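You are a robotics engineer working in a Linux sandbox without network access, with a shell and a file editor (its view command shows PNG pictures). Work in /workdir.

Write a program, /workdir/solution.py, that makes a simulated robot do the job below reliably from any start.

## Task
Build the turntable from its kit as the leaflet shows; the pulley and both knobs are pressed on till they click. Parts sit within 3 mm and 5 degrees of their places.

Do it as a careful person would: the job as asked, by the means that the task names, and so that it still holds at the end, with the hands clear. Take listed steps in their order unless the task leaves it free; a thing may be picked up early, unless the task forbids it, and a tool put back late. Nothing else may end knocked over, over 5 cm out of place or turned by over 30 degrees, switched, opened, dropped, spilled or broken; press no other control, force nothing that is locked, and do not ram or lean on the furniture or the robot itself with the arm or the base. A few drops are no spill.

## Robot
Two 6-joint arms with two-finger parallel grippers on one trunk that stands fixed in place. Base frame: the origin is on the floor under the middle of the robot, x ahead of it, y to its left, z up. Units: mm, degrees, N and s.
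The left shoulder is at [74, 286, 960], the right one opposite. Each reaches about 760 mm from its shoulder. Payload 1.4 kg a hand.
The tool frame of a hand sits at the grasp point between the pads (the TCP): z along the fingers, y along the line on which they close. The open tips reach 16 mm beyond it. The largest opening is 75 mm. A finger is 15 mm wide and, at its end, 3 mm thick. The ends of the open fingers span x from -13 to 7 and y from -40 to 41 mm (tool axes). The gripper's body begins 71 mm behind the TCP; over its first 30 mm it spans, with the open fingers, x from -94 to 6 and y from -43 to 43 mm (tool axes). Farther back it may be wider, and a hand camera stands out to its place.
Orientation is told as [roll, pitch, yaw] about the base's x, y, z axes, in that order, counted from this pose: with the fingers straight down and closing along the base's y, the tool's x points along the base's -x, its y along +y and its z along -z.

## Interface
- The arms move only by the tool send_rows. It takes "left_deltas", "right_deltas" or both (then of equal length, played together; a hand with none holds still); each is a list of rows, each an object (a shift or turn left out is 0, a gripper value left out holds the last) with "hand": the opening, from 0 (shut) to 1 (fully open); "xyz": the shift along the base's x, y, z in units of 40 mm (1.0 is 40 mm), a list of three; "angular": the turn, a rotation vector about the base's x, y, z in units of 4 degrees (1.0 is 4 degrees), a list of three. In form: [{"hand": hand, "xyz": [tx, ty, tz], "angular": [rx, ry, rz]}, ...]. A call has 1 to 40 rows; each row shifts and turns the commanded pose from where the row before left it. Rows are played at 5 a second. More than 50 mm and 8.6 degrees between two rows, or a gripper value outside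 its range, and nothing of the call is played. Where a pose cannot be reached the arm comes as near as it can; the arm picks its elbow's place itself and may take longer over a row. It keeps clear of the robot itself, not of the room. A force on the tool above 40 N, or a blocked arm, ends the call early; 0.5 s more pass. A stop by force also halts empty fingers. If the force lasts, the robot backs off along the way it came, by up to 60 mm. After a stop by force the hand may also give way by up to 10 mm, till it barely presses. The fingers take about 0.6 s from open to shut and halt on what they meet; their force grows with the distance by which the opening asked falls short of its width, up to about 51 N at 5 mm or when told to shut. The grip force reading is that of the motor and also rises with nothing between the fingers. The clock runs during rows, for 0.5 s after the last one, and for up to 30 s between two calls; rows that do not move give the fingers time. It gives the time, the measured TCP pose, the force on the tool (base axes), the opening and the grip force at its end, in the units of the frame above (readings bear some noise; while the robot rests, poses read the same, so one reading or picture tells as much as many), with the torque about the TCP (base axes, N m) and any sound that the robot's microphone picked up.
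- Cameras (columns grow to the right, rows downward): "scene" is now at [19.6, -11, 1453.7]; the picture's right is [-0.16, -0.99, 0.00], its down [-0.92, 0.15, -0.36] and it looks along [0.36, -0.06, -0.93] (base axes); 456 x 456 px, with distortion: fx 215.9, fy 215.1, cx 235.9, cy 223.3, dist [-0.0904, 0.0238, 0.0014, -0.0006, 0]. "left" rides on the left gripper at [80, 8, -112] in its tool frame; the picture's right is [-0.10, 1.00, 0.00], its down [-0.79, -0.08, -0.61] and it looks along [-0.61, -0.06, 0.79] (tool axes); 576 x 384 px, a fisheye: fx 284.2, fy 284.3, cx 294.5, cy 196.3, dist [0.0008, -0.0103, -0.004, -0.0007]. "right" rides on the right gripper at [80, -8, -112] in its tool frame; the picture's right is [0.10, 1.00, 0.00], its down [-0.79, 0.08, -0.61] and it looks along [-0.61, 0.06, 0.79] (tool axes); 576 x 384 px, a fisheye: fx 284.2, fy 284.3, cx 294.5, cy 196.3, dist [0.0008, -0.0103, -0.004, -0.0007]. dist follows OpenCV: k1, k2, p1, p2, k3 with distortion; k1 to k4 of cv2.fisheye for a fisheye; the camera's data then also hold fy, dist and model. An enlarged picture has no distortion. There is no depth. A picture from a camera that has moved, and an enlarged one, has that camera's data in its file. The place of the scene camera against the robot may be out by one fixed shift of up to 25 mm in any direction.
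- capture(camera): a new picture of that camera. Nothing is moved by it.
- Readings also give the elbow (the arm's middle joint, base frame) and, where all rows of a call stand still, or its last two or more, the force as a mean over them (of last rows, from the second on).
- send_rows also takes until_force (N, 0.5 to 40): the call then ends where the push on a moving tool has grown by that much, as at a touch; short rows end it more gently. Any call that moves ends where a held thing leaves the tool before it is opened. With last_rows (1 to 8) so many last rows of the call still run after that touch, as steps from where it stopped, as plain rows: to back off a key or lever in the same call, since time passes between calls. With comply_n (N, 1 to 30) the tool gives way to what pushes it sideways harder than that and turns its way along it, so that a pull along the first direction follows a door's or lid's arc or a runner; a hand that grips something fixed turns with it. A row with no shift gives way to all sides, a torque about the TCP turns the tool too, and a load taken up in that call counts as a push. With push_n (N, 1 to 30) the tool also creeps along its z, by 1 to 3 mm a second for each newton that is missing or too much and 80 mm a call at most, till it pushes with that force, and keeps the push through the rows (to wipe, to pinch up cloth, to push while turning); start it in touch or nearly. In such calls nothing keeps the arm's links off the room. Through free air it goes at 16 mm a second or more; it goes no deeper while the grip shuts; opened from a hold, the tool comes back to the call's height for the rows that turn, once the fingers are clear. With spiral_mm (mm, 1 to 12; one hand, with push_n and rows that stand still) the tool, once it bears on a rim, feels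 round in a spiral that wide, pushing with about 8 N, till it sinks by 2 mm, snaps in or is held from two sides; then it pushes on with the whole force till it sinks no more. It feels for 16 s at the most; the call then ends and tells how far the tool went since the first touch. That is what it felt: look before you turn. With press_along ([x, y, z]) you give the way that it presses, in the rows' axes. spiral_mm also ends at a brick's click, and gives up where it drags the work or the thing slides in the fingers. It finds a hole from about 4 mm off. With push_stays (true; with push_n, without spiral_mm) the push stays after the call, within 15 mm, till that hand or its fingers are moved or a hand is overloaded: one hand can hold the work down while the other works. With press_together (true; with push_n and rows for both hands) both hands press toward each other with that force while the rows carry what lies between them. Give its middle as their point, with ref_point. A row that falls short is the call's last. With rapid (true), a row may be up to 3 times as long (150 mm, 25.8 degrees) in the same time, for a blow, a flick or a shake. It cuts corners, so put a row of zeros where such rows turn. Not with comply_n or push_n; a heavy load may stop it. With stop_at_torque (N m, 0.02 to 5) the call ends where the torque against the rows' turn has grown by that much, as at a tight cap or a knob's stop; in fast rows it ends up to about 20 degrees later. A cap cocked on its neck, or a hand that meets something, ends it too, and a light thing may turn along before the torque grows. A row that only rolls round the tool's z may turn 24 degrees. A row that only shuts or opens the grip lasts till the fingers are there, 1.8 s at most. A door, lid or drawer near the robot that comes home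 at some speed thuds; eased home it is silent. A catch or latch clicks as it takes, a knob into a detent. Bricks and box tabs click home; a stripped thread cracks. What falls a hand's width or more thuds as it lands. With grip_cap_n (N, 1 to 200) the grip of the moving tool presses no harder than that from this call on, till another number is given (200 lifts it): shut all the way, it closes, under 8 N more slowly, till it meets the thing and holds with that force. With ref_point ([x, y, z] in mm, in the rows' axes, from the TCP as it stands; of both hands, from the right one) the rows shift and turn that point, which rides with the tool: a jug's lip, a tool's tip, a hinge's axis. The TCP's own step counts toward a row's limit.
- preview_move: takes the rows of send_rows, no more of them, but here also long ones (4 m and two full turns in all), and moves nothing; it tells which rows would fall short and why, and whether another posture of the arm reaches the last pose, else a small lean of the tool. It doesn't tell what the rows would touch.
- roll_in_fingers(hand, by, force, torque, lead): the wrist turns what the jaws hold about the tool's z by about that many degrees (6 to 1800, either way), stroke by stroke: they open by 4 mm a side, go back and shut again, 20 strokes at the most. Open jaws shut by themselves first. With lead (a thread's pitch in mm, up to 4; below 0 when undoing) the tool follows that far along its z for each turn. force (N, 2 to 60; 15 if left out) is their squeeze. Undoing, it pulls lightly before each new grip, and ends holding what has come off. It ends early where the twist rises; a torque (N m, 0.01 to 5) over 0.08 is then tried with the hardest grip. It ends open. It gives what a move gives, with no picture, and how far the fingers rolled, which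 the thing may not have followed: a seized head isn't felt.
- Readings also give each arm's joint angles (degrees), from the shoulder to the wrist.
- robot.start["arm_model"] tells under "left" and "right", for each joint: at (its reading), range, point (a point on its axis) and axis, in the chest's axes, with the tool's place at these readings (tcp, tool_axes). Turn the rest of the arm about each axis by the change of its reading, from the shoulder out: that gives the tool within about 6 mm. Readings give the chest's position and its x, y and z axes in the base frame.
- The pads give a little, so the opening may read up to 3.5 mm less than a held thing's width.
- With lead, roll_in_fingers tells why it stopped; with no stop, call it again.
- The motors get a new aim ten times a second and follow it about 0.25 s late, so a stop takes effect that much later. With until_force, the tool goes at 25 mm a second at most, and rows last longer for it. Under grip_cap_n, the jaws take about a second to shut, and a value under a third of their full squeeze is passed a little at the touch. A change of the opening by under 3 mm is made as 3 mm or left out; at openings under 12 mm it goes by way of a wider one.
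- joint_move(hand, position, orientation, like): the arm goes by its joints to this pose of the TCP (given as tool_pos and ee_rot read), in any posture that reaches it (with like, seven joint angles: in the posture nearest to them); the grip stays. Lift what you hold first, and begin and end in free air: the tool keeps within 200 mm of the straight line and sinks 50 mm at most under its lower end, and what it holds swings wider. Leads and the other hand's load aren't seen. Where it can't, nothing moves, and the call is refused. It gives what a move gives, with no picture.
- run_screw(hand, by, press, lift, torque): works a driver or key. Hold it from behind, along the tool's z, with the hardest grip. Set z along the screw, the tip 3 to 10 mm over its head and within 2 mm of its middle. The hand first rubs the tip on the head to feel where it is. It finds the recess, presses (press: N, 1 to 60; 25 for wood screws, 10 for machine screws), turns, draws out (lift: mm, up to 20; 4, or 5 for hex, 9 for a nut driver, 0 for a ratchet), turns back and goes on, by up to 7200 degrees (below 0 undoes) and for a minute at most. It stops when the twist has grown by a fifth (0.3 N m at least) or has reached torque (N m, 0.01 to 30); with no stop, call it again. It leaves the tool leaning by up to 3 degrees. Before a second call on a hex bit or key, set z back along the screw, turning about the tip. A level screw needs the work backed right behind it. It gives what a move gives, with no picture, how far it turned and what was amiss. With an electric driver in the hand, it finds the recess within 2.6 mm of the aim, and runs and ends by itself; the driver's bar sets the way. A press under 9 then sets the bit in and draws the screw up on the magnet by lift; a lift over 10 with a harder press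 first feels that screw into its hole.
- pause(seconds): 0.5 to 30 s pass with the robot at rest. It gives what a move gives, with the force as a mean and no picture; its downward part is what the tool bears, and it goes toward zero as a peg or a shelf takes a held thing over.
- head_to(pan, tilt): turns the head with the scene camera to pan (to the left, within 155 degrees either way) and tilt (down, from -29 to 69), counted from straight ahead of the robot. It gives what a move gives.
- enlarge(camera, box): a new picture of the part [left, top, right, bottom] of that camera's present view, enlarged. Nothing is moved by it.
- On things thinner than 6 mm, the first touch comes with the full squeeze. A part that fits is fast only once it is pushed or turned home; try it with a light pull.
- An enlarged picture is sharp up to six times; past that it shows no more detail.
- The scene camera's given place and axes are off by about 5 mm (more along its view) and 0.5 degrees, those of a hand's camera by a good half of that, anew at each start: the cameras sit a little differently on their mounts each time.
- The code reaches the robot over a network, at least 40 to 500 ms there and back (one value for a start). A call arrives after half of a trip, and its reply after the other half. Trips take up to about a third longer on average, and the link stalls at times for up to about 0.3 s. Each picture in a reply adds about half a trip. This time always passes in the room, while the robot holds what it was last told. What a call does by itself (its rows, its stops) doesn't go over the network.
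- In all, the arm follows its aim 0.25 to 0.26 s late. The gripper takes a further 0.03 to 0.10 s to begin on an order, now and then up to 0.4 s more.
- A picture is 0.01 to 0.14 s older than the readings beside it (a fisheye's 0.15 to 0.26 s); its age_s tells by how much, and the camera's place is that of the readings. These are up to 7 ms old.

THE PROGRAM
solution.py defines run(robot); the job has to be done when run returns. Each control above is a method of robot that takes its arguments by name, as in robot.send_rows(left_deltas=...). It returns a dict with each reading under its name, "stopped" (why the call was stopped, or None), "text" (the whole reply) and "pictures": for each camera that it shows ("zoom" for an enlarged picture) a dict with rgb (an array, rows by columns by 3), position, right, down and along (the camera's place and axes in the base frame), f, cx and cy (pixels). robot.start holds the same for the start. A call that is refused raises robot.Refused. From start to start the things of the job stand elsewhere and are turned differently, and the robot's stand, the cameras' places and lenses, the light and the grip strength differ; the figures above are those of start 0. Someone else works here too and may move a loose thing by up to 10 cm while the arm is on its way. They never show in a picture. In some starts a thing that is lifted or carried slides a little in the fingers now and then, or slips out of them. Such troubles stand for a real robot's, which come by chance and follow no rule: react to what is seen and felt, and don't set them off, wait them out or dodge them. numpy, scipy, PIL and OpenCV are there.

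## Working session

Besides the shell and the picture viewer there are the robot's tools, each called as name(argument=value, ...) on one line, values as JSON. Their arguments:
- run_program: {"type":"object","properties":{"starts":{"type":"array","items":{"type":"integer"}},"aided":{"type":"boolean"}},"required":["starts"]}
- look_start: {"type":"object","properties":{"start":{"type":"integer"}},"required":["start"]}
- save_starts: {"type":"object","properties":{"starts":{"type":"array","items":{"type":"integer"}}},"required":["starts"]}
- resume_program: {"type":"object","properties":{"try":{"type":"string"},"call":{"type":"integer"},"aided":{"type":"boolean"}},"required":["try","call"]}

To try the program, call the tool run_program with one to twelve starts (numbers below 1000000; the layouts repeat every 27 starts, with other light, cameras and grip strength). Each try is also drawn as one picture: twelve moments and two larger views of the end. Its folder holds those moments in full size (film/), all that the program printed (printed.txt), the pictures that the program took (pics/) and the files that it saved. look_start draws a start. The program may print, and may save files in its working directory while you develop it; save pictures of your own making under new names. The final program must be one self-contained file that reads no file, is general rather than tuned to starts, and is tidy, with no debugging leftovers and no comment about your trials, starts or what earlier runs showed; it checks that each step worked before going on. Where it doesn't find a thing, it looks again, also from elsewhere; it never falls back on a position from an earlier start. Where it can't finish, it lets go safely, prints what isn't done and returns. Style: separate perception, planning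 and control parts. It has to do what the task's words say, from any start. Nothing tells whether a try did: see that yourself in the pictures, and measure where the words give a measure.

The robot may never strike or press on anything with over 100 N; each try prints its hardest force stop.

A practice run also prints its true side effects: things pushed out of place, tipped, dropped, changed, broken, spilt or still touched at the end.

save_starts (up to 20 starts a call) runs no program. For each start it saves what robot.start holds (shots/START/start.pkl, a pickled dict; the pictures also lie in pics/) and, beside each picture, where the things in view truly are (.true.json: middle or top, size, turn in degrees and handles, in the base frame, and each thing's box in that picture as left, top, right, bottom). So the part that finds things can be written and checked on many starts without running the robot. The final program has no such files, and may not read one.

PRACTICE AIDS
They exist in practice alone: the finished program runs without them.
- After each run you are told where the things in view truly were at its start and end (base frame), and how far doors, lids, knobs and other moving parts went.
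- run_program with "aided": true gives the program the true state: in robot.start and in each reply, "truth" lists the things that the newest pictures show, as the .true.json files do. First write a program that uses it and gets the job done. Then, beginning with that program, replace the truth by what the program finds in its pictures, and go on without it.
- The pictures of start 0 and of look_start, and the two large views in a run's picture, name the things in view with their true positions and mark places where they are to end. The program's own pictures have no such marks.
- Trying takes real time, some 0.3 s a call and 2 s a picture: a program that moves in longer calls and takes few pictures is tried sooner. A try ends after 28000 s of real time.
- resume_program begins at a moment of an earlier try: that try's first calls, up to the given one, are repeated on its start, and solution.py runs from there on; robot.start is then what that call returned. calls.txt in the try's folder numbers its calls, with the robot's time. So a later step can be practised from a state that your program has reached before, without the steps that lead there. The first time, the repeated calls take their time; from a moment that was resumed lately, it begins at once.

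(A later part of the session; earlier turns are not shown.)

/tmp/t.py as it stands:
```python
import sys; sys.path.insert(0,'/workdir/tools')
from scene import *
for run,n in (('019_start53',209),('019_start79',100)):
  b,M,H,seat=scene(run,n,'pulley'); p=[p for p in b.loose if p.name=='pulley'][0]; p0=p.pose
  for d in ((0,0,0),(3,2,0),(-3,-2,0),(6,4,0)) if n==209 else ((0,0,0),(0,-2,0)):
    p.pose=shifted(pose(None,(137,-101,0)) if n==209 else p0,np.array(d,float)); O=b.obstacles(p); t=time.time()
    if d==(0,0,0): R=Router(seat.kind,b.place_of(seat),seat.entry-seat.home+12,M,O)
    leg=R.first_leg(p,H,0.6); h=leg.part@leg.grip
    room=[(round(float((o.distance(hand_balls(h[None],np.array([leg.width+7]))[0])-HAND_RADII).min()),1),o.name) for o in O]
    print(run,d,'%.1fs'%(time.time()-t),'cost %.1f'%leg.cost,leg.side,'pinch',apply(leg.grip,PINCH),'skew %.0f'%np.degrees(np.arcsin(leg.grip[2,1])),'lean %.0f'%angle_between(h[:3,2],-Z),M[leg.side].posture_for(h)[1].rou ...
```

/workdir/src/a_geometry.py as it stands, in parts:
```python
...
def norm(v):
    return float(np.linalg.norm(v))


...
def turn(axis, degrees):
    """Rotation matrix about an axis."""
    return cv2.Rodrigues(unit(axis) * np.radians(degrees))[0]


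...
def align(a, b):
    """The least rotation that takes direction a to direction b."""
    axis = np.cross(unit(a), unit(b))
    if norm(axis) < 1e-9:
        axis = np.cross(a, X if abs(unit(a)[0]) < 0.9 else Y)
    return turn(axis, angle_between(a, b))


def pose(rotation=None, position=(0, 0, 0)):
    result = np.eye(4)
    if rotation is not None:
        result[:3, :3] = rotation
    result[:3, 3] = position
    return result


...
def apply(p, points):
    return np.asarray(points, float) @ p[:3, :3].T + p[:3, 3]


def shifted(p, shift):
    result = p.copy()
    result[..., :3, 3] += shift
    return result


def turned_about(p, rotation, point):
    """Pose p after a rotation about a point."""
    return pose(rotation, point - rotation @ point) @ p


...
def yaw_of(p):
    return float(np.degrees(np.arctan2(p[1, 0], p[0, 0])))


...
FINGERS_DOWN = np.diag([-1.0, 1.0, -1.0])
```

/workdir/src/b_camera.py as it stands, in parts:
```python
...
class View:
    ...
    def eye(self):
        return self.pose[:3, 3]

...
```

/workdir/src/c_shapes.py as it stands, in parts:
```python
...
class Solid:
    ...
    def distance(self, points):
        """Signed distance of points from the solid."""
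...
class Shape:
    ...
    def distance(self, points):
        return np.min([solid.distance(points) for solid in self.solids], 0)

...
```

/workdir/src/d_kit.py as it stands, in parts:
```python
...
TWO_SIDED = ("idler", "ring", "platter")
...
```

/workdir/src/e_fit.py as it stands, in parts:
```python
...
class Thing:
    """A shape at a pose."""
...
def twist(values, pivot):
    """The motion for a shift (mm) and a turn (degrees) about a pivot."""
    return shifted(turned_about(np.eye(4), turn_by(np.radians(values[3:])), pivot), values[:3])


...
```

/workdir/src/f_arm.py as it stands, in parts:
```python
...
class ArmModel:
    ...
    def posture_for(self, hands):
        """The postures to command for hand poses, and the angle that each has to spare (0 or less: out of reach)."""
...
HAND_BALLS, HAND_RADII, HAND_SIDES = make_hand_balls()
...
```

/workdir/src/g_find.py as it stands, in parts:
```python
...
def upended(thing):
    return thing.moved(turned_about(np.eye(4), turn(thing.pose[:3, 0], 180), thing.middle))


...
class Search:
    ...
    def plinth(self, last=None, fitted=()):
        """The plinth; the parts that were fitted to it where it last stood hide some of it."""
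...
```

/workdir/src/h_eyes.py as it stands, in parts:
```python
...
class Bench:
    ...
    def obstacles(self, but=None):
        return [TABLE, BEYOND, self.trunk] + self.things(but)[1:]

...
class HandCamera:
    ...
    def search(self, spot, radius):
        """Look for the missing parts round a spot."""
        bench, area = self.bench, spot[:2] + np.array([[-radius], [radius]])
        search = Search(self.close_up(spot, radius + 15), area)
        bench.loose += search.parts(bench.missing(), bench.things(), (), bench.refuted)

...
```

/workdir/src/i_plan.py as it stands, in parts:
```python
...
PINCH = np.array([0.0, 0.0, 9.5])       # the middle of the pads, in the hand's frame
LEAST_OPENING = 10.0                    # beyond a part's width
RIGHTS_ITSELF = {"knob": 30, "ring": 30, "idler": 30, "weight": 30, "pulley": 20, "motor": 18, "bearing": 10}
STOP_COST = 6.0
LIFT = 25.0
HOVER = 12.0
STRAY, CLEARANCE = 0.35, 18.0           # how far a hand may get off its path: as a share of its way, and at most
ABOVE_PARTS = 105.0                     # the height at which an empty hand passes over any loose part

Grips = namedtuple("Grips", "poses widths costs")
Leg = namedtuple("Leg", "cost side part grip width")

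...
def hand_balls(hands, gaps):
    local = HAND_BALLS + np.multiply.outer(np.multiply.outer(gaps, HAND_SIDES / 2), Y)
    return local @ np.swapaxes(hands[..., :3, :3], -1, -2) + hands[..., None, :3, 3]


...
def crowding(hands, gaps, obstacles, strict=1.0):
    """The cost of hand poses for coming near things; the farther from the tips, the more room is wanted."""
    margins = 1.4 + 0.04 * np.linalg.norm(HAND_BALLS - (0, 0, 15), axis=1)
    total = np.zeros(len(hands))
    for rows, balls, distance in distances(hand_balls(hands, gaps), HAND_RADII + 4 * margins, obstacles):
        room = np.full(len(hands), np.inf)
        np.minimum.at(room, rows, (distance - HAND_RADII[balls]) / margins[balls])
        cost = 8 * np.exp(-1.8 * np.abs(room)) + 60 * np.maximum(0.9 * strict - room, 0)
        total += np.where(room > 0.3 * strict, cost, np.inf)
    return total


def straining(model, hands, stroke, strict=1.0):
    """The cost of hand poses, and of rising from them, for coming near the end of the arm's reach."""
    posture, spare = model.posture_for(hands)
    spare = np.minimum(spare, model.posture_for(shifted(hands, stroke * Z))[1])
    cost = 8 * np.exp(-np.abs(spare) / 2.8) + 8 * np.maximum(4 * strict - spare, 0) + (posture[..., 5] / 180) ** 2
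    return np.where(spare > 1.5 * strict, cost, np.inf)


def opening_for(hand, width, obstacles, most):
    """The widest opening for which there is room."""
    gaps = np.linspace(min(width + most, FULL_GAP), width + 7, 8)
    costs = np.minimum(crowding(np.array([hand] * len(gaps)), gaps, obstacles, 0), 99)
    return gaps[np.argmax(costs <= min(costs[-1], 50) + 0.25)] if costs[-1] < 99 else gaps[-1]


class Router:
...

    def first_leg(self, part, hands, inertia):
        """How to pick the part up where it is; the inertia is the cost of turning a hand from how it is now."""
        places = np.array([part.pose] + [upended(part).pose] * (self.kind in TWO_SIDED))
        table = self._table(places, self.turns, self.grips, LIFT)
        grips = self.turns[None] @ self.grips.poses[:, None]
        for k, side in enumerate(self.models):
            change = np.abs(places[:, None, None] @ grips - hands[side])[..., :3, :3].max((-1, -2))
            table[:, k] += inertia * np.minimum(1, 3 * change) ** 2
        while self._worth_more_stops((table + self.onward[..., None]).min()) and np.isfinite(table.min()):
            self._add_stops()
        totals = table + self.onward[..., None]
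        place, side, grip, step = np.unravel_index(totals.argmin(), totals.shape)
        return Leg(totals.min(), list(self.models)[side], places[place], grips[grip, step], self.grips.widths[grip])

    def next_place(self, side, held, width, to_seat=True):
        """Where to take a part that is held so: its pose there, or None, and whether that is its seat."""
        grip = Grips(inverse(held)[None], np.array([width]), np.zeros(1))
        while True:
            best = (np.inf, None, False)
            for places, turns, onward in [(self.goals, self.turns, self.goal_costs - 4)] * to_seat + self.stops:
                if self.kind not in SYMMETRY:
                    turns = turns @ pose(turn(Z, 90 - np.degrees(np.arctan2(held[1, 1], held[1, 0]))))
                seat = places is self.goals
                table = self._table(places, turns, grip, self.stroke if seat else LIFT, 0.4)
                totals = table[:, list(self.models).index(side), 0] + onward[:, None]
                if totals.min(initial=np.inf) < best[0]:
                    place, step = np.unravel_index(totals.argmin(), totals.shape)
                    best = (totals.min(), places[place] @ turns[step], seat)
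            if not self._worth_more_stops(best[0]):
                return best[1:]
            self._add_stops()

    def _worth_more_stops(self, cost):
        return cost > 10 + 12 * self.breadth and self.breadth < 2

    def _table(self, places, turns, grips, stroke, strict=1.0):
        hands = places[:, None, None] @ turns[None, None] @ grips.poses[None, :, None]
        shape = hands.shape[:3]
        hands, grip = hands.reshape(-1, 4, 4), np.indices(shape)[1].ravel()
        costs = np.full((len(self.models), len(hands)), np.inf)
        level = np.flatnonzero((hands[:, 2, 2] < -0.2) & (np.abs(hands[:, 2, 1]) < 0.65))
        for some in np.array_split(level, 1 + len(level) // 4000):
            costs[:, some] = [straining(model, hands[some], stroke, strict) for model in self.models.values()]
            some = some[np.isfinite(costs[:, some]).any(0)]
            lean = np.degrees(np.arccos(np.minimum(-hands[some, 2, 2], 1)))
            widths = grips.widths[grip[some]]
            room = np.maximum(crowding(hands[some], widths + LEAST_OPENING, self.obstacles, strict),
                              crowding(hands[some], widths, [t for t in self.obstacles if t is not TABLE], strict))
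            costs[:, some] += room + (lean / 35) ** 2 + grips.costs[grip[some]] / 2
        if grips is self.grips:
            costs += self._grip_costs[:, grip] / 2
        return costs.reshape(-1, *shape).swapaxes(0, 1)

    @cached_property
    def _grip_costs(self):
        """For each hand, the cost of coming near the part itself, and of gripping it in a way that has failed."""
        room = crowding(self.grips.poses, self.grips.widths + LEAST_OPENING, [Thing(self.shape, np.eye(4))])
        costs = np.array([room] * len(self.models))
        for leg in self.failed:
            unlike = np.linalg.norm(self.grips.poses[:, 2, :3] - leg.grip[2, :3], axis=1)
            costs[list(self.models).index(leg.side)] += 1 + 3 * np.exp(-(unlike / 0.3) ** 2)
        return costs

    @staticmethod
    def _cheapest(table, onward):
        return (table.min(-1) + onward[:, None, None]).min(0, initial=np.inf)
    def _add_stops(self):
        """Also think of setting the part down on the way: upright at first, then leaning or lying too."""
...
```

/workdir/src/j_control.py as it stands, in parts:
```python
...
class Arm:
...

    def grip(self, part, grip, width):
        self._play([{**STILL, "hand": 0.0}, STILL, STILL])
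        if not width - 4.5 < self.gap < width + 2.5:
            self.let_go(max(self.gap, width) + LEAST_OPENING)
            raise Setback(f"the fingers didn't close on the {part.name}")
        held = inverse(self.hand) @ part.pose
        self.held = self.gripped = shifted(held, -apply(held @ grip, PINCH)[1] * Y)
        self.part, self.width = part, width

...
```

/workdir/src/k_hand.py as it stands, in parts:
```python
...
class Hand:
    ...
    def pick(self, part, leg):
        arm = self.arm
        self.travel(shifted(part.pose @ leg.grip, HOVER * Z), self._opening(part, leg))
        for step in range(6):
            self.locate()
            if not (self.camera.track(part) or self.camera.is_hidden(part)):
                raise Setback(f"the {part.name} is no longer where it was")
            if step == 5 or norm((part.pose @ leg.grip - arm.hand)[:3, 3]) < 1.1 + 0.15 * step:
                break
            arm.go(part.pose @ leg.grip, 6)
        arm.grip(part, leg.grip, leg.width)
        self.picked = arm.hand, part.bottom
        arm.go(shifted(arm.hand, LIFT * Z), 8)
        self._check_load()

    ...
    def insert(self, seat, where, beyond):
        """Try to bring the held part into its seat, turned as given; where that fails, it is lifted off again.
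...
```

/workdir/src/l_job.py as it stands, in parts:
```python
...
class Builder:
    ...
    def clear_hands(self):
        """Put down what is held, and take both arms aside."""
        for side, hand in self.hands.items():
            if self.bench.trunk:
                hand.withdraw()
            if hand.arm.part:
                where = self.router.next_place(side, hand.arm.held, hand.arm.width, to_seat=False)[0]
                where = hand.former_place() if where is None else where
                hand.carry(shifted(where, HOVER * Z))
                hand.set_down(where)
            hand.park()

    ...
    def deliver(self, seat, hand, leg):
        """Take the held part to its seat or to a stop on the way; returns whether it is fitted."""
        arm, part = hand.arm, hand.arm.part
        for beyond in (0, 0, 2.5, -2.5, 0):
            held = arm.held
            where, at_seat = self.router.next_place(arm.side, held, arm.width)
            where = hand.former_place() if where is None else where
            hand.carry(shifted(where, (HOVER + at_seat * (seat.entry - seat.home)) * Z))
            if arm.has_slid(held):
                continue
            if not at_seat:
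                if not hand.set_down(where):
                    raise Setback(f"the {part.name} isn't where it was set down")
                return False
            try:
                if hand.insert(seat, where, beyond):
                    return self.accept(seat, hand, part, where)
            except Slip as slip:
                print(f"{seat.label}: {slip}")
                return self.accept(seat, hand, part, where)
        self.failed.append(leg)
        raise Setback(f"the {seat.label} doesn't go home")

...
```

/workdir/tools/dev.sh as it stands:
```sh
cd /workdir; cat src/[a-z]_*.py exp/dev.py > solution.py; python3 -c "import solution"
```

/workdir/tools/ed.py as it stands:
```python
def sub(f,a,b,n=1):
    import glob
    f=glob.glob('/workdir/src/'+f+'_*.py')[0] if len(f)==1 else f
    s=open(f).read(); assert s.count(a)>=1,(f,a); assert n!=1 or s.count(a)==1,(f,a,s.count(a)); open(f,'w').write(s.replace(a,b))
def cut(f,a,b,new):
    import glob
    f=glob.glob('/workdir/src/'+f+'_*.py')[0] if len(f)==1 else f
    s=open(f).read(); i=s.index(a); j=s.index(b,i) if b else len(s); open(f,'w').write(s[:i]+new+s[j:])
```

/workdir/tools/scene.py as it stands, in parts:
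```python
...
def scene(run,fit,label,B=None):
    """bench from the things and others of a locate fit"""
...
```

```bash
cd /workdir && cat > tools/e20.py <<'EOF'
exec(open('tools/ed.py').read())
sub('i','STOP_COST = 6.0\n','''STOP_COST = 6.0
AWKWARD = 25.0                          # the cost of a pick from which on the usual grips are tweaked
TWEAK = np.array([1, 1.5, 1, 4, 12, 4])     # shifts and turns of a grip that each count as a flaw of one
WORST_FLAW = 20.0
LAX = 0.4                               # the share of the usual room that will do where there is little choice
''')
sub('i','LEAST_OPENING = 10.0                    # beyond a part\'s width','OPENING, LEAST_OPENING = 10.0, 7.0      # beyond a part\'s width')
sub('i','widths + LEAST_OPENING, self.obstacles','widths + OPENING, self.obstacles')
sub('i','width + 7, 8)','width + LEAST_OPENING, 8)')
sub('j','+ LEAST_OPENING)','+ OPENING)')
sub('i','Leg = namedtuple("Leg", "cost side part grip width")','''Leg = namedtuple("Leg", "cost side part grip width pinched flaw")''')
sub('i','cost = 8 * np.exp(-1.8 * np.abs(room)) + 60','cost = 8 * np.exp(-1.8 * np.maximum(room, -3)) + 60')
cut('i','    def first_leg','    def next_place','''    def first_leg(self, part, hands, inertia):
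        """How to pick the part up where it is; the inertia is the cost of turning a hand from how it is now."""
        places = np.array([part.pose] + [upended(part).pose] * (self.kind in TWO_SIDED))
        table = self._table(places, self.turns, self.grips, LIFT)
        awkward = table.min() > AWKWARD
        if awkward:
            table = self._table(places, self.turns, self.grips, LIFT, -6)
        while self._worth_more_stops((table + self.onward[..., None]).min()) and np.isfinite(table.min()):
            self._add_stops()
        grip, step = np.indices(table.shape[2:]).reshape(2, -1)
        poses, tweaks = self.turns[step] @ self.grips.poses[grip], np.zeros((len(grip), 6))
        totals = table.reshape(*table.shape[:2], -1) + self.onward[:, grip] + inertia * turning(places, poses, hands)
        rng = np.random.default_rng(0)
        for strict in (-6, -3, -1, LAX, LAX, LAX) if awkward and np.isfinite(totals.min()) else ():
            parents = np.repeat(np.argsort(totals.min((0, 1)))[:80], 25)
            grip, step = grip[parents], step[parents]
            tweaks = tweaks[parents] + rng.normal(size=(len(parents), 6)) * rng.uniform(size=(len(parents), 1))
            poses = self.turns[step] @ self.grips.poses[grip] @ [twist(tweak * TWEAK, PINCH) for tweak in tweaks]
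            totals = self._tweaked_table(places, poses, grip, (tweaks ** 2).sum(1), strict)
            totals += self.onward[:, grip] + inertia * turning(places, poses, hands)
        place, side, best = np.unravel_index(totals.argmin(), totals.shape)
        pinched = apply(self.turns[step[best]] @ self.grips.poses[grip[best]], PINCH)
        return Leg(totals.min(), list(self.models)[side], places[place], poses[best], self.grips.widths[grip[best]],
                   pinched, norm(tweaks[best]) ** 2)

''')
sub('i','''    def next_place(self, side, held, width, to_seat=True):
        """Where to take a part that is held so: its pose there, or None, and whether that is its seat."""''','''    def next_place(self, side, held, width, flaw):
        """Where to take a part that is held so: its pose there, or None, and whether that is its seat.

        The more flawed the grip, the rather it goes to a stop, to be gripped anew.
        """''')
sub('i','[(self.goals, self.turns, self.goal_costs - 4)] * to_seat + self.stops','[(self.goals, self.turns, self.goal_costs + 2 * flaw - 4)] + self.stops')
sub('i','self.stroke if seat else LIFT, 0.4)','self.stroke if seat else LIFT, LAX)')
sub('i','[straining(model, hands[some], stroke, strict) for','[straining(model, hands[some], stroke, max(strict, LAX)) for')
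sub('i','''    @cached_property
    def _grip_costs(self):
        """For each hand, the cost of coming near the part itself, and of gripping it in a way that has failed."""
        room = crowding(self.grips.poses, self.grips.widths + LEAST_OPENING, [Thing(self.shape, np.eye(4))])
''','''    def _tweaked_table(self, places, poses, grip, flaws, strict):
        """The costs of poses that are tweaks of these usual grips, with the fingers barely open."""
        gaps = self.grips.widths[grip] + LEAST_OPENING
        costs = self.grips.costs[grip] + np.where(flaws < WORST_FLAW, flaws, np.inf)
        table = self._table(places, np.eye(4)[None], Grips(poses, gaps - OPENING, costs), LIFT, strict)[..., 0]
        return table + self._grip_costs[:, grip] / 2 + crowding(poses, gaps, [Thing(self.shape, np.eye(4))], LAX)

    @cached_property
    def _grip_costs(self):
        """For each hand, the cost of coming near the part itself, and of gripping it in a way that has failed."""
        room = crowding(self.grips.poses, self.grips.widths + OPENING, [Thing(self.shape, np.eye(4))])
''')
sub('i','def opening_for(','''def turning(places, grips, hands):
    """For each place of a part, hand and grip, a measure from 0 to 1 of how far that hand has to turn."""
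    changes = [np.abs(places[:, None] @ grips - hand)[..., :3, :3].max((-1, -2)) for hand in hands.values()]
    return np.minimum(1, 3 * np.stack(changes, 1)) ** 2


def opening_for(''')
sub('l','hand.arm.width, to_seat=False)[0]','hand.arm.width, np.inf)[0]')
sub('l','self.router.next_place(arm.side, held, arm.width)','self.router.next_place(arm.side, held, arm.width, leg.flaw)')
sub('k','arm.grip(part, leg.grip, leg.width)','arm.grip(part, leg.pinched, leg.width)')
sub('j','''    def grip(self, part, grip, width):
''','''    def grip(self, part, pinched, width):
        """Shut the fingers on a part; that squares it with the pads, and centres its pinched point between them."""
''')
sub('j','''        self.held = self.gripped = shifted(held, -apply(held @ grip, PINCH)[1] * Y)
''','''        held = turned_about(held, align(held[:3, 2], held[:3, 2] * (1, 0, 1)), apply(held, pinched))
        self.held = self.gripped = shifted(held, -apply(held, pinched)[1] * Y)
''')
EOF
python tools/e20.py && sh tools/dev.sh && cp /tmp/t.py tools/t_make.py && sed -i "s/'skew %.0f'/'flaw %.1f'%leg.flaw,'skew %.0f'/" tools/t_make.py && OMP_NUM_THREADS=1 python tools/t_make.py
```

```text
019_start53 (0, 0, 0) 21.4s cost 29.3 right pinch [-2.88 -2.71 14.89] flaw 14.8 skew 12 lean 46 5.3 [(1.3, 'plinth'), (2.9, 'table and board'), (8.3, 'holders')]
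019_start53 (3, 2, 0) 0.8s cost 26.6 right pinch [ 0.98 -1.39 14.29] flaw 5.5 skew 6 lean 48 4.6 [(2.1, 'plinth'), (3.0, 'holders'), (3.5, 'table and board')]
019_start53 (-3, -2, 0) 0.8s cost 32.8 right pinch [ 3.3  -1.98 14.35] flaw 17.0 skew 10 lean 47 6.0 [(1.2, 'plinth'), (2.9, 'table and board'), (6.3, 'holders')]
019_start53 (6, 4, 0) 0.8s cost 25.7 right pinch [-0.34 -1.01 14.63] flaw 3.8 skew 0 lean 48 4.5 [(1.6, 'plinth'), (3.7, 'holders'), (5.2, 'table and board')]
019_start79 (0, 0, 0) 24.0s cost 11.8 left pinch [-3.47 -0.34 13.37] flaw 2.3 skew 2 lean 5 9.7 [(2.1, 'ring'), (3.8, 'table and board'), (9.3, 'trunk')]
019_start79 (0, -2, 0) 0.9s cost 13.4 left pinch [-3.23 -1.47 13.79] flaw 3.7 skew 2 lean 4 9.9 [(1.6, 'ring'), (3.6, 'table and board'), (9.6, 'trunk')]
```

```bash
cd /workdir && cat > /tmp/t2.py <<'EOF'
import sys; sys.path.insert(0,'/workdir/tools')
from scene import *
b,M,H,seat=scene('019_start53',209,'pulley'); p=[p for p in b.loose if p.name=='pulley'][0]
print(p.pose[:3,3], b.plinth.pose[:3,3], yaw_of(b.plinth.pose))
P=pose(None,(137,-101,0)); p.pose=P; O=b.obstacles(p)
rng=np.random.default_rng(0); N=60000
q=rng.uniform((0,35,-20,-3,10),(70,60,20,3,18),(N,5))
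poses=[]
for be,pi,sk,ins,h in q:
    R=turn(Z,be)@turn(X,sk)@turn(Y,-pi)@FINGERS_DOWN
    poses.append(pose(R,np.array([0,0,h])-ins*turn(Z,be)[:,0]-R@PINCH))
poses=np.array(poses); hands=P@poses
st=straining(M['right'],hands,LIFT,LAX); k=np.flatnonzero(np.isfinite(st))
cr=crowding(hands[k],np.full(len(k),23.),O,LAX)
for lim in (0,5,10,15,20):
  for hl in (14,16,18):
    c=np.where((np.abs(q[k,2])<=lim+1)&(q[k,4]<hl),st[k]+cr,np.inf); i=c.argmin(); h=hands[k[i]]
    room=[(round(float((o.distance(hand_balls(h[None],np.array([23.]))[0])-HAND_RADII).min()),1),o.name) for o in O]
    print(lim,hl,q[k[i]].round(1),'strain %.1f crowd %.1f'%(st[k[i]],cr[i]),M['right'].posture_for(h)[1].round(1),M['right'].posture_for(shifted(h,25*Z))[1].round(1),sorted(room)[:3],M['right'].posture_for(h)[0].round())
EOF
OMP_NUM_THREADS=1 python /tmp/t2.py; grep -n "pulley" runs/019_start53/printed.txt | cut -c1-160 | head -5; ls runs | grep -E "start(25|26|52)$"
```

```text
[ 137.32 -100.98    0.29] [-19.91  -0.04   0.  ] -90.02403857933972
0 14 [12.3 56.6  1.7 -1.2 13.4] strain 0.0 crowd inf 16.8 16.8 [(-19.6, 'plinth'), (-4.9, 'table and board'), (23.9, 'holders')] [ 29.  71.  56.  -2. -13.  10.]
0 16 [12.3 56.6  1.7 -1.2 13.4] strain 0.0 crowd inf 16.8 16.8 [(-19.6, 'plinth'), (-4.9, 'table and board'), (23.9, 'holders')] [ 29.  71.  56.  -2. -13.  10.]
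0 18 [12.3 56.6  1.7 -1.2 13.4] strain 0.0 crowd inf 16.8 16.8 [(-19.6, 'plinth'), (-4.9, 'table and board'), (23.9, 'holders')] [ 29.  71.  56.  -2. -13.  10.]
5 14 [12.3 56.6  1.7 -1.2 13.4] strain 0.0 crowd inf 16.8 16.8 [(-19.6, 'plinth'), (-4.9, 'table and board'), (23.9, 'holders')] [ 29.  71.  56.  -2. -13.  10.]
5 16 [12.3 56.6  1.7 -1.2 13.4] strain 0.0 crowd inf 16.8 16.8 [(-19.6, 'plinth'), (-4.9, 'table and board'), (23.9, 'holders')] [ 29.  71.  56.  -2. -13.  10.]
5 18 [29.7 46.8  5.6 -1.2 17.8] strain 1.7 crowd 4.0 5.7 4.4 [(2.0, 'plinth'), (7.2, 'table and board'), (8.2, 'holders')] [24. 81. 28. 25.  8.  0.]
10 14 [27.7 47.1  7.5 -2.6 12.8] strain 1.4 crowd 29.2 5.9 4.9 [(0.6, 'plinth'), (1.8, 'table and board'), (2.1, 'holders')] [24. 81. 28. 23.  8.  3.]
10 16 [30.  46.8  9.7 -0.7 15.3] strain 2.1 crowd 6.5 5.0 3.8 [(1.5, 'plinth'), (3.8, 'table and board'), (4.7, 'holders')] [23. 82. 26. 25. 12.  2.]
10 18 [28.1 46.9  9.3  2.9 17.8] strain 0.5 crowd 4.7 8.3 7.5 [(1.8, 'plinth'), (6.4, 'table and board'), (7.2, 'holders')] [23. 78. 35. 21. 10.  4.]
15 14 [27.7 46.9 11.6 -2.5 13.1] strain 2.1 crowd 17.7 4.9 3.7 [(1.2, 'table and board'), (1.9, 'holders'), (2.2, 'plinth')] [23. 83. 26. 24. 12.  5.]
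15 16 [28.9 47.2 15.7 -0.5 16. ] strain 1.6 crowd 5.3 5.5 4.6 [(3.0, 'holders'), (3.3, 'table and board'), (3.9, 'plinth')] [22. 82. 28. 23. 16.  7.]
15 18 [29.7 46.7 11.6  1.8 17.7] strain 1.3 crowd 3.2 6.2 5.1 [(3.1, 'plinth'), (5.8, 'table and board'), (7.0, 'holders')] [22. 81. 29. 24. 13.  3.]
20 14 [27.7 46.9 11.6 -2.5 13.1] strain 2.1 crowd 17.7 4.9 3.7 [(1.2, 'table and board'), (1.9, 'holders'), (2.2, 'plinth')] [23. 83. 26. 24. 12.  5.]
20 16 [28.9 47.2 15.7 -0.5 16. ] strain 1.6 crowd 5.3 5.5 4.6 [(3.0, 'holders'), (3.3, 'table and board'), (3.9, 'plinth')] [22. 82. 28. 23. 16.  7.]
20 18 [29.7 46.7 11.6  1.8 17.7] strain 1.3 crowd 3.2 6.2 5.1 [(3.1, 'plinth'), (5.8, 'table and board'), (7.0, 'holders')] [22. 81. 29. 24. 13.  3.]
2:  14    8 survey True 40s [-19.9  -0.    0. ] t0.0 -90.0 mat [125 315   8] t0 0.89; platter [-90 300   7] t0 0.86; idler [ -34 -452    1] t20 0.90; bearing [-
149: 196  341   leg pulley left [-8.5 -0.  12.6] ax[70.  0.] lean 68 cost inf b 0 0.1s
150: 196  341 SETBACK the pulley can't be gripped where it seems to be
151:pulley: the pulley can't be gripped where it seems to be
153: 209  351 survey True 27s [-19.9  -0.    0. ] t0.0 -90.0 mat [125 315   8] t0 0.94; platter [-90 300   7] t0 0.91; idler [ -34 -452    2] t21 0.95; ring [  
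007_start25
009_start52
```

```bash
cd /workdir && python - <<'EOF'
import re,glob,numpy as np
R=[]
for f in glob.glob('runs/01[6-9]*/printed.txt'):
    L=open(f).read().splitlines()
    for i,l in enumerate(L):
        m=re.search(r'  grip .*ax\[\s*(\S+)\s+([-\d.]+)\s*\]',l)
        if m:
            H=[float(re.search(r'ax\[\s*(\S+)\s+([-\d.]+)\s*\]',k)[2]) for k in L[i+1:i+16] if ' held ' in k]
            if len(H)>=4: R.append((float(m[2]),H[0],H[3]))
R=np.array(R); print(len(R),R.std(0),np.polyfit(R[:,0],R[:,1],1),np.polyfit(R[:,0],R[:,2],1))
print(R[np.argsort(-abs(R[:,0]))[:14]].T)
EOF
```

```text
Traceback (most recent call last):
  File "<stdin>", line 8, in <module>
TypeError: 'NoneType' object is not subscriptable
```

```bash
cd /workdir && python - <<'EOF'
import re,glob,numpy as np
R=[]; pat=r'ax\[\s*([-\d.e+]+)\s+([-\d.e+]+)\s*\]'
for f in glob.glob('runs/01[6-9]*/printed.txt'):
    L=open(f).read().splitlines()
    for i,l in enumerate(L):
        m=re.search(r'  grip .*'+pat,l)
        if m:
            H=[float(re.search(pat,k)[2]) for k in L[i+1:i+16] if ' held ' in k and re.search(pat,k)]
            if len(H)>=4: R.append((float(m[2]),H[0],H[3]))
R=np.array(R); print(len(R),R.std(0),np.polyfit(R[:,0],R[:,1],1),np.polyfit(R[:,0],R[:,2],1))
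print(R[np.argsort(-abs(R[:,0]))[:14]].T)
EOF
```

```text
318 [0.15336888 0.25864813 0.27361888] [0.47860963 0.02893082] [0.35828877 0.01006289]
[[-0.6  0.5  0.4  0.4  0.4 -0.3 -0.3 -0.3 -0.3  0.3 -0.3 -0.3  0.3  0.3]
 [-0.2  0.2  0.2  0.4  0.2 -0.  -0.  -0.4 -0.1  0.1 -0.2 -0.4  0.2 -0.5]
 [ 0.  -0.   0.2  0.2  0.6  0.1  0.1 -0.4 -0.1  0.2 -0.2 -0.2  0.2 -1. ]]
```

```bash
cd /workdir && cat src/e_fit.py
```

```text
# ============================================================================
# Perception: fitting shapes to the edges in pictures
# ============================================================================

class Thing:
    """A shape at a pose."""

    def __init__(self, shape, where, name=None):
        self.shape, self.pose, self.name = shape, where, name
        self.seen_from, self.confirmed = None, False

    @property
    def middle(self):
        return apply(self.pose, self.shape.middle)

    @property
    def top(self):
        return apply(self.pose, self.shape.skin)[:, 2].max()

    @property
    def bottom(self):
        return apply(self.pose, self.shape.skin)[:, 2].min()

    def moved(self, motion):
        return Thing(self.shape, motion @ self.pose, self.name)

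    def hides(self, eye, points, grow):
        back = inverse(self.pose)
        return self.shape.hides(apply(back, eye), apply(back, points), grow)

    def distance(self, points):
        return self.shape.distance(apply(inverse(self.pose), points))


class Outline:
    """The edges of some things that show in a view, as points with their normals in the picture."""

    def __init__(self, view, things, others=(), step=5.0):
        columns = []
        for thing in things:
            eye = apply(inverse(thing.pose), view.eye)
            spacing = step * max(norm(eye - thing.shape.middle), 100) / view.focal[0]
            spacing = 2 ** (round(2 * np.log2(max(spacing, thing.shape.radius / 130))) / 2)
            points, tangents, thin = thing.shape.edges(eye, spacing)
            points, tangents = apply(thing.pose, points), tangents @ thing.pose[:3, :3].T
            pixels, rays = view.project(points), unit(points - view.eye)
            grazing = thin & (rays[:, 2] > -0.25)
            keep = np.flatnonzero(view.holds(pixels, 3) & (rays @ view.pose[:3, 2] > 0.53) & ~grazing)
            if thing.shape.radius > 150:
                keep = keep[np.unique(np.floor(pixels[keep] / (0.7 * step)) @ (1, 1e4), return_index=True)[1]]
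            for other in [*things, *others]:
                if other is not thing and len(keep):
                    keep = keep[~other.hides(view.eye, points[keep], -0.3)]
            if view.covered is not None and len(keep):
                keep = keep[~view.covered(view, points[keep])]
            columns.append((points[keep], tangents[keep], thin[keep]))
        self.view = view
        self.points, tangents, self.thin = (np.concatenate(column) for column in zip(*columns))
        self.pixels = view.project(self.points)
        self.normals = unit(view.project(self.points + 0.05 * tangents) - self.pixels)[:, ::-1] * (1, -1)

    def slopes(self, pivot):
        """How far each edge moves across itself for a shift (mm) and a turn (degrees) about the pivot."""
        shift = np.stack([((self.view.project(self.points + 0.01 * axis) - self.pixels) * self.normals).sum(1)
                          for axis in (X, Y, Z)], 1) / 0.01
        return np.hstack([shift, np.radians(np.cross(self.points - pivot, shift))])

    def matches(self, reach, count):
        """The strongest edges of the picture across each point: their offsets and how sure they are."""
        offsets = np.arange(-reach - 1, reach + 2)
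        pixels = self.pixels[:, None] + offsets[None, :, None] * self.normals[:, None]
        power = self.view.edge_strength(pixels, self.normals[:, None])
        if self.thin.any():
            power[self.thin] = self.view.edge_strength(pixels[self.thin], self.normals[self.thin, None], True)
        level = np.sqrt(power * self.view.holds(pixels, 1))
        before, here, after = level[:, :-2], level[:, 1:-1], level[:, 2:]
        peaks = np.where((here > before) & (here >= after), here, 0)
        places = offsets[1:-1] + 0.5 * (after - before) / np.maximum(2 * here - before - after, 1e-6)
        best = np.argsort(-peaks, axis=1)[:, :count]
        peaks, places = np.take_along_axis(peaks, best, 1), np.take_along_axis(places, best, 1)
        return np.where(peaks > 0, places, 0), peaks ** 2 / (peaks ** 2 + 1)

    def support(self, slack=1.0):
        """For each point, how well the picture bears its edge out, from 0 to 1."""
        places, trust = self.matches(int(2 * slack + 1), 2)
        return (trust * np.exp(-0.5 * (places / slack) ** 2)).max(1, initial=0)


def twist(values, pivot):
    """The motion for a shift (mm) and a turn (degrees) about a pivot."""
    return shifted(turned_about(np.eye(4), turn_by(np.radians(values[3:])), pivot), values[:3])


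def spread(shift, tilt, lift=None, spin=None, axes=np.eye(3)):
    """How far a pose may be off (mm, degrees); lift and spin are along and about the third of the axes."""
    sizes = [shift, shift, shift if lift is None else lift, tilt, tilt, tilt if spin is None else spin]
    return np.kron(np.eye(2), axes) * sizes


def across(doubt, ray):
    """The doubt without any shift along the ray."""
    return np.vstack([doubt[:3] - np.outer(ray, ray) @ doubt[:3], doubt[3:]])


class Fit:
    """The rigid motion of some things that makes their edges meet those of the views best."""

    ALIKE = 10      # so many neighbouring edge points err alike, and count as one

    def __init__(self, views, things, doubt, others=(), pivot=None, tries=1500, step=5.0, slack=1.0):
        self.pivot = things[0].middle if pivot is None else pivot
        self.motion, self.score, self.count, self.error = np.eye(4), 0.0, 0, doubt @ doubt.T
        state = np.zeros(doubt.shape[1])
        for stage in range(0 if tries else 1, 4):
            self.outlines = [Outline(view, [t.moved(self.motion) for t in things], others, step) for view in views]
            self.count = sum(len(o.points) for o in self.outlines)
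            if self.count < 8:
                return
            if stage == 3:
                break
            slopes = [o.slopes(apply(self.motion, self.pivot)) @ doubt for o in self.outlines]
            sways = [np.linalg.norm(s, axis=1) for s in slopes]
            if stage == 0:
                found = [o.matches(int(np.clip(2.5 * np.median(s) if len(s) else 0, 5, 70)), 7)
                         for o, s in zip(self.outlines, sways)]
            else:
                found = [o.matches(7 if stage == 1 else 3, 3) for o in self.outlines]
            slopes, sways = np.vstack(slopes), np.concatenate(sways)
            places, trust = (np.vstack(column) for column in zip(*found))
            places = places + (slopes @ state)[:, None]
            if stage == 0:
                state = self._search(slopes, places, trust, np.maximum(0.16 * sways, 1.2), tries)
            else:
                widths = (2.4, 1.7, 1.2, 1.2) if stage == 1 else (1.2, 0.9, 0.8, 0.8)
                state, firmness = self._settle(state, slopes, places, trust, np.outer(widths, np.ones(len(sways))))
                self.error = doubt @ np.linalg.inv(firmness) @ doubt.T
            self.motion = twist(doubt @ state, self.pivot)
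        self.support = np.concatenate([o.support(slack) for o in self.outlines])
        self.score = float(self.support.mean())

    def _search(self, slopes, places, trust, width, tries):
        """Try many motions on a part of the edges, and settle the most promising of them."""
        some = np.arange(len(slopes))[::max(1, len(slopes) // 300)]
        states = np.random.default_rng(0).normal(size=(tries, slopes.shape[1])) * np.linspace(0, 1.7, tries)[:, None] ** 0.5
        grid = np.arange(-72, 73, dtype=np.float32)
        gaps = (grid - places[some, :, None].astype(np.float32)) / width[some, None, None].astype(np.float32)
        table = (trust[some, :, None] / (1 + gaps * gaps)).max(1)
        cells = np.clip(np.rint(states @ slopes[some].T) + 72, 0, 144).astype(int)
        merits = table[np.arange(len(some)), cells].mean(1)
        widths = [np.maximum(width * share, 1.0) for share in (1.3, 1, 1, 0.7, 0.5, 0.35, 0.25, 0.17, 0.1)]
        best, best_merit = None, -np.inf
        for _ in range(5):
            first = states[np.argmax(merits)]
            merits[np.median(np.abs((states - first) @ slopes[some[::6]].T) / width[some[::6]], axis=1) < 1] = -1
            state = self._settle(first, slopes[some], places[some], trust[some], [w[some] for w in widths])[0]
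            gaps = (places - (slopes @ state)[:, None]) / np.maximum(0.25 * width, 1.0)[:, None]
            merit = (trust * np.exp(-0.5 * gaps ** 2)).max(1).mean() - 0.002 * state @ state
            if merit > best_merit:
                best, best_merit = state, merit
        return best

    @staticmethod
    def _settle(state, slopes, places, trust, widths):
        """Least squares with soft matches that are narrowed step by step."""
        for width in widths:
            gaps = places - (slopes @ state)[:, None]
            shares = trust * np.exp(-0.5 * (gaps / width[:, None]) ** 2)
            shares = shares / (Fit.ALIKE * (shares.sum(1) + 0.25) * (0.7 * width) ** 2)[:, None]
            firmness = slopes.T @ (slopes * shares.sum(1)[:, None]) + np.eye(len(state))
            state = state + np.linalg.solve(firmness, slopes.T @ (shares * gaps).sum(1) - state)
        return state, firmness


def locate_camera(views, things, doubt, pivot, others=(), **options):
    """Correct the pose of views from one camera by things whose places are known."""
    fit = Fit(views, things, doubt, others, pivot, **options)
    for view in views:
        view.pose = inverse(fit.motion) @ view.pose
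    return fit
```

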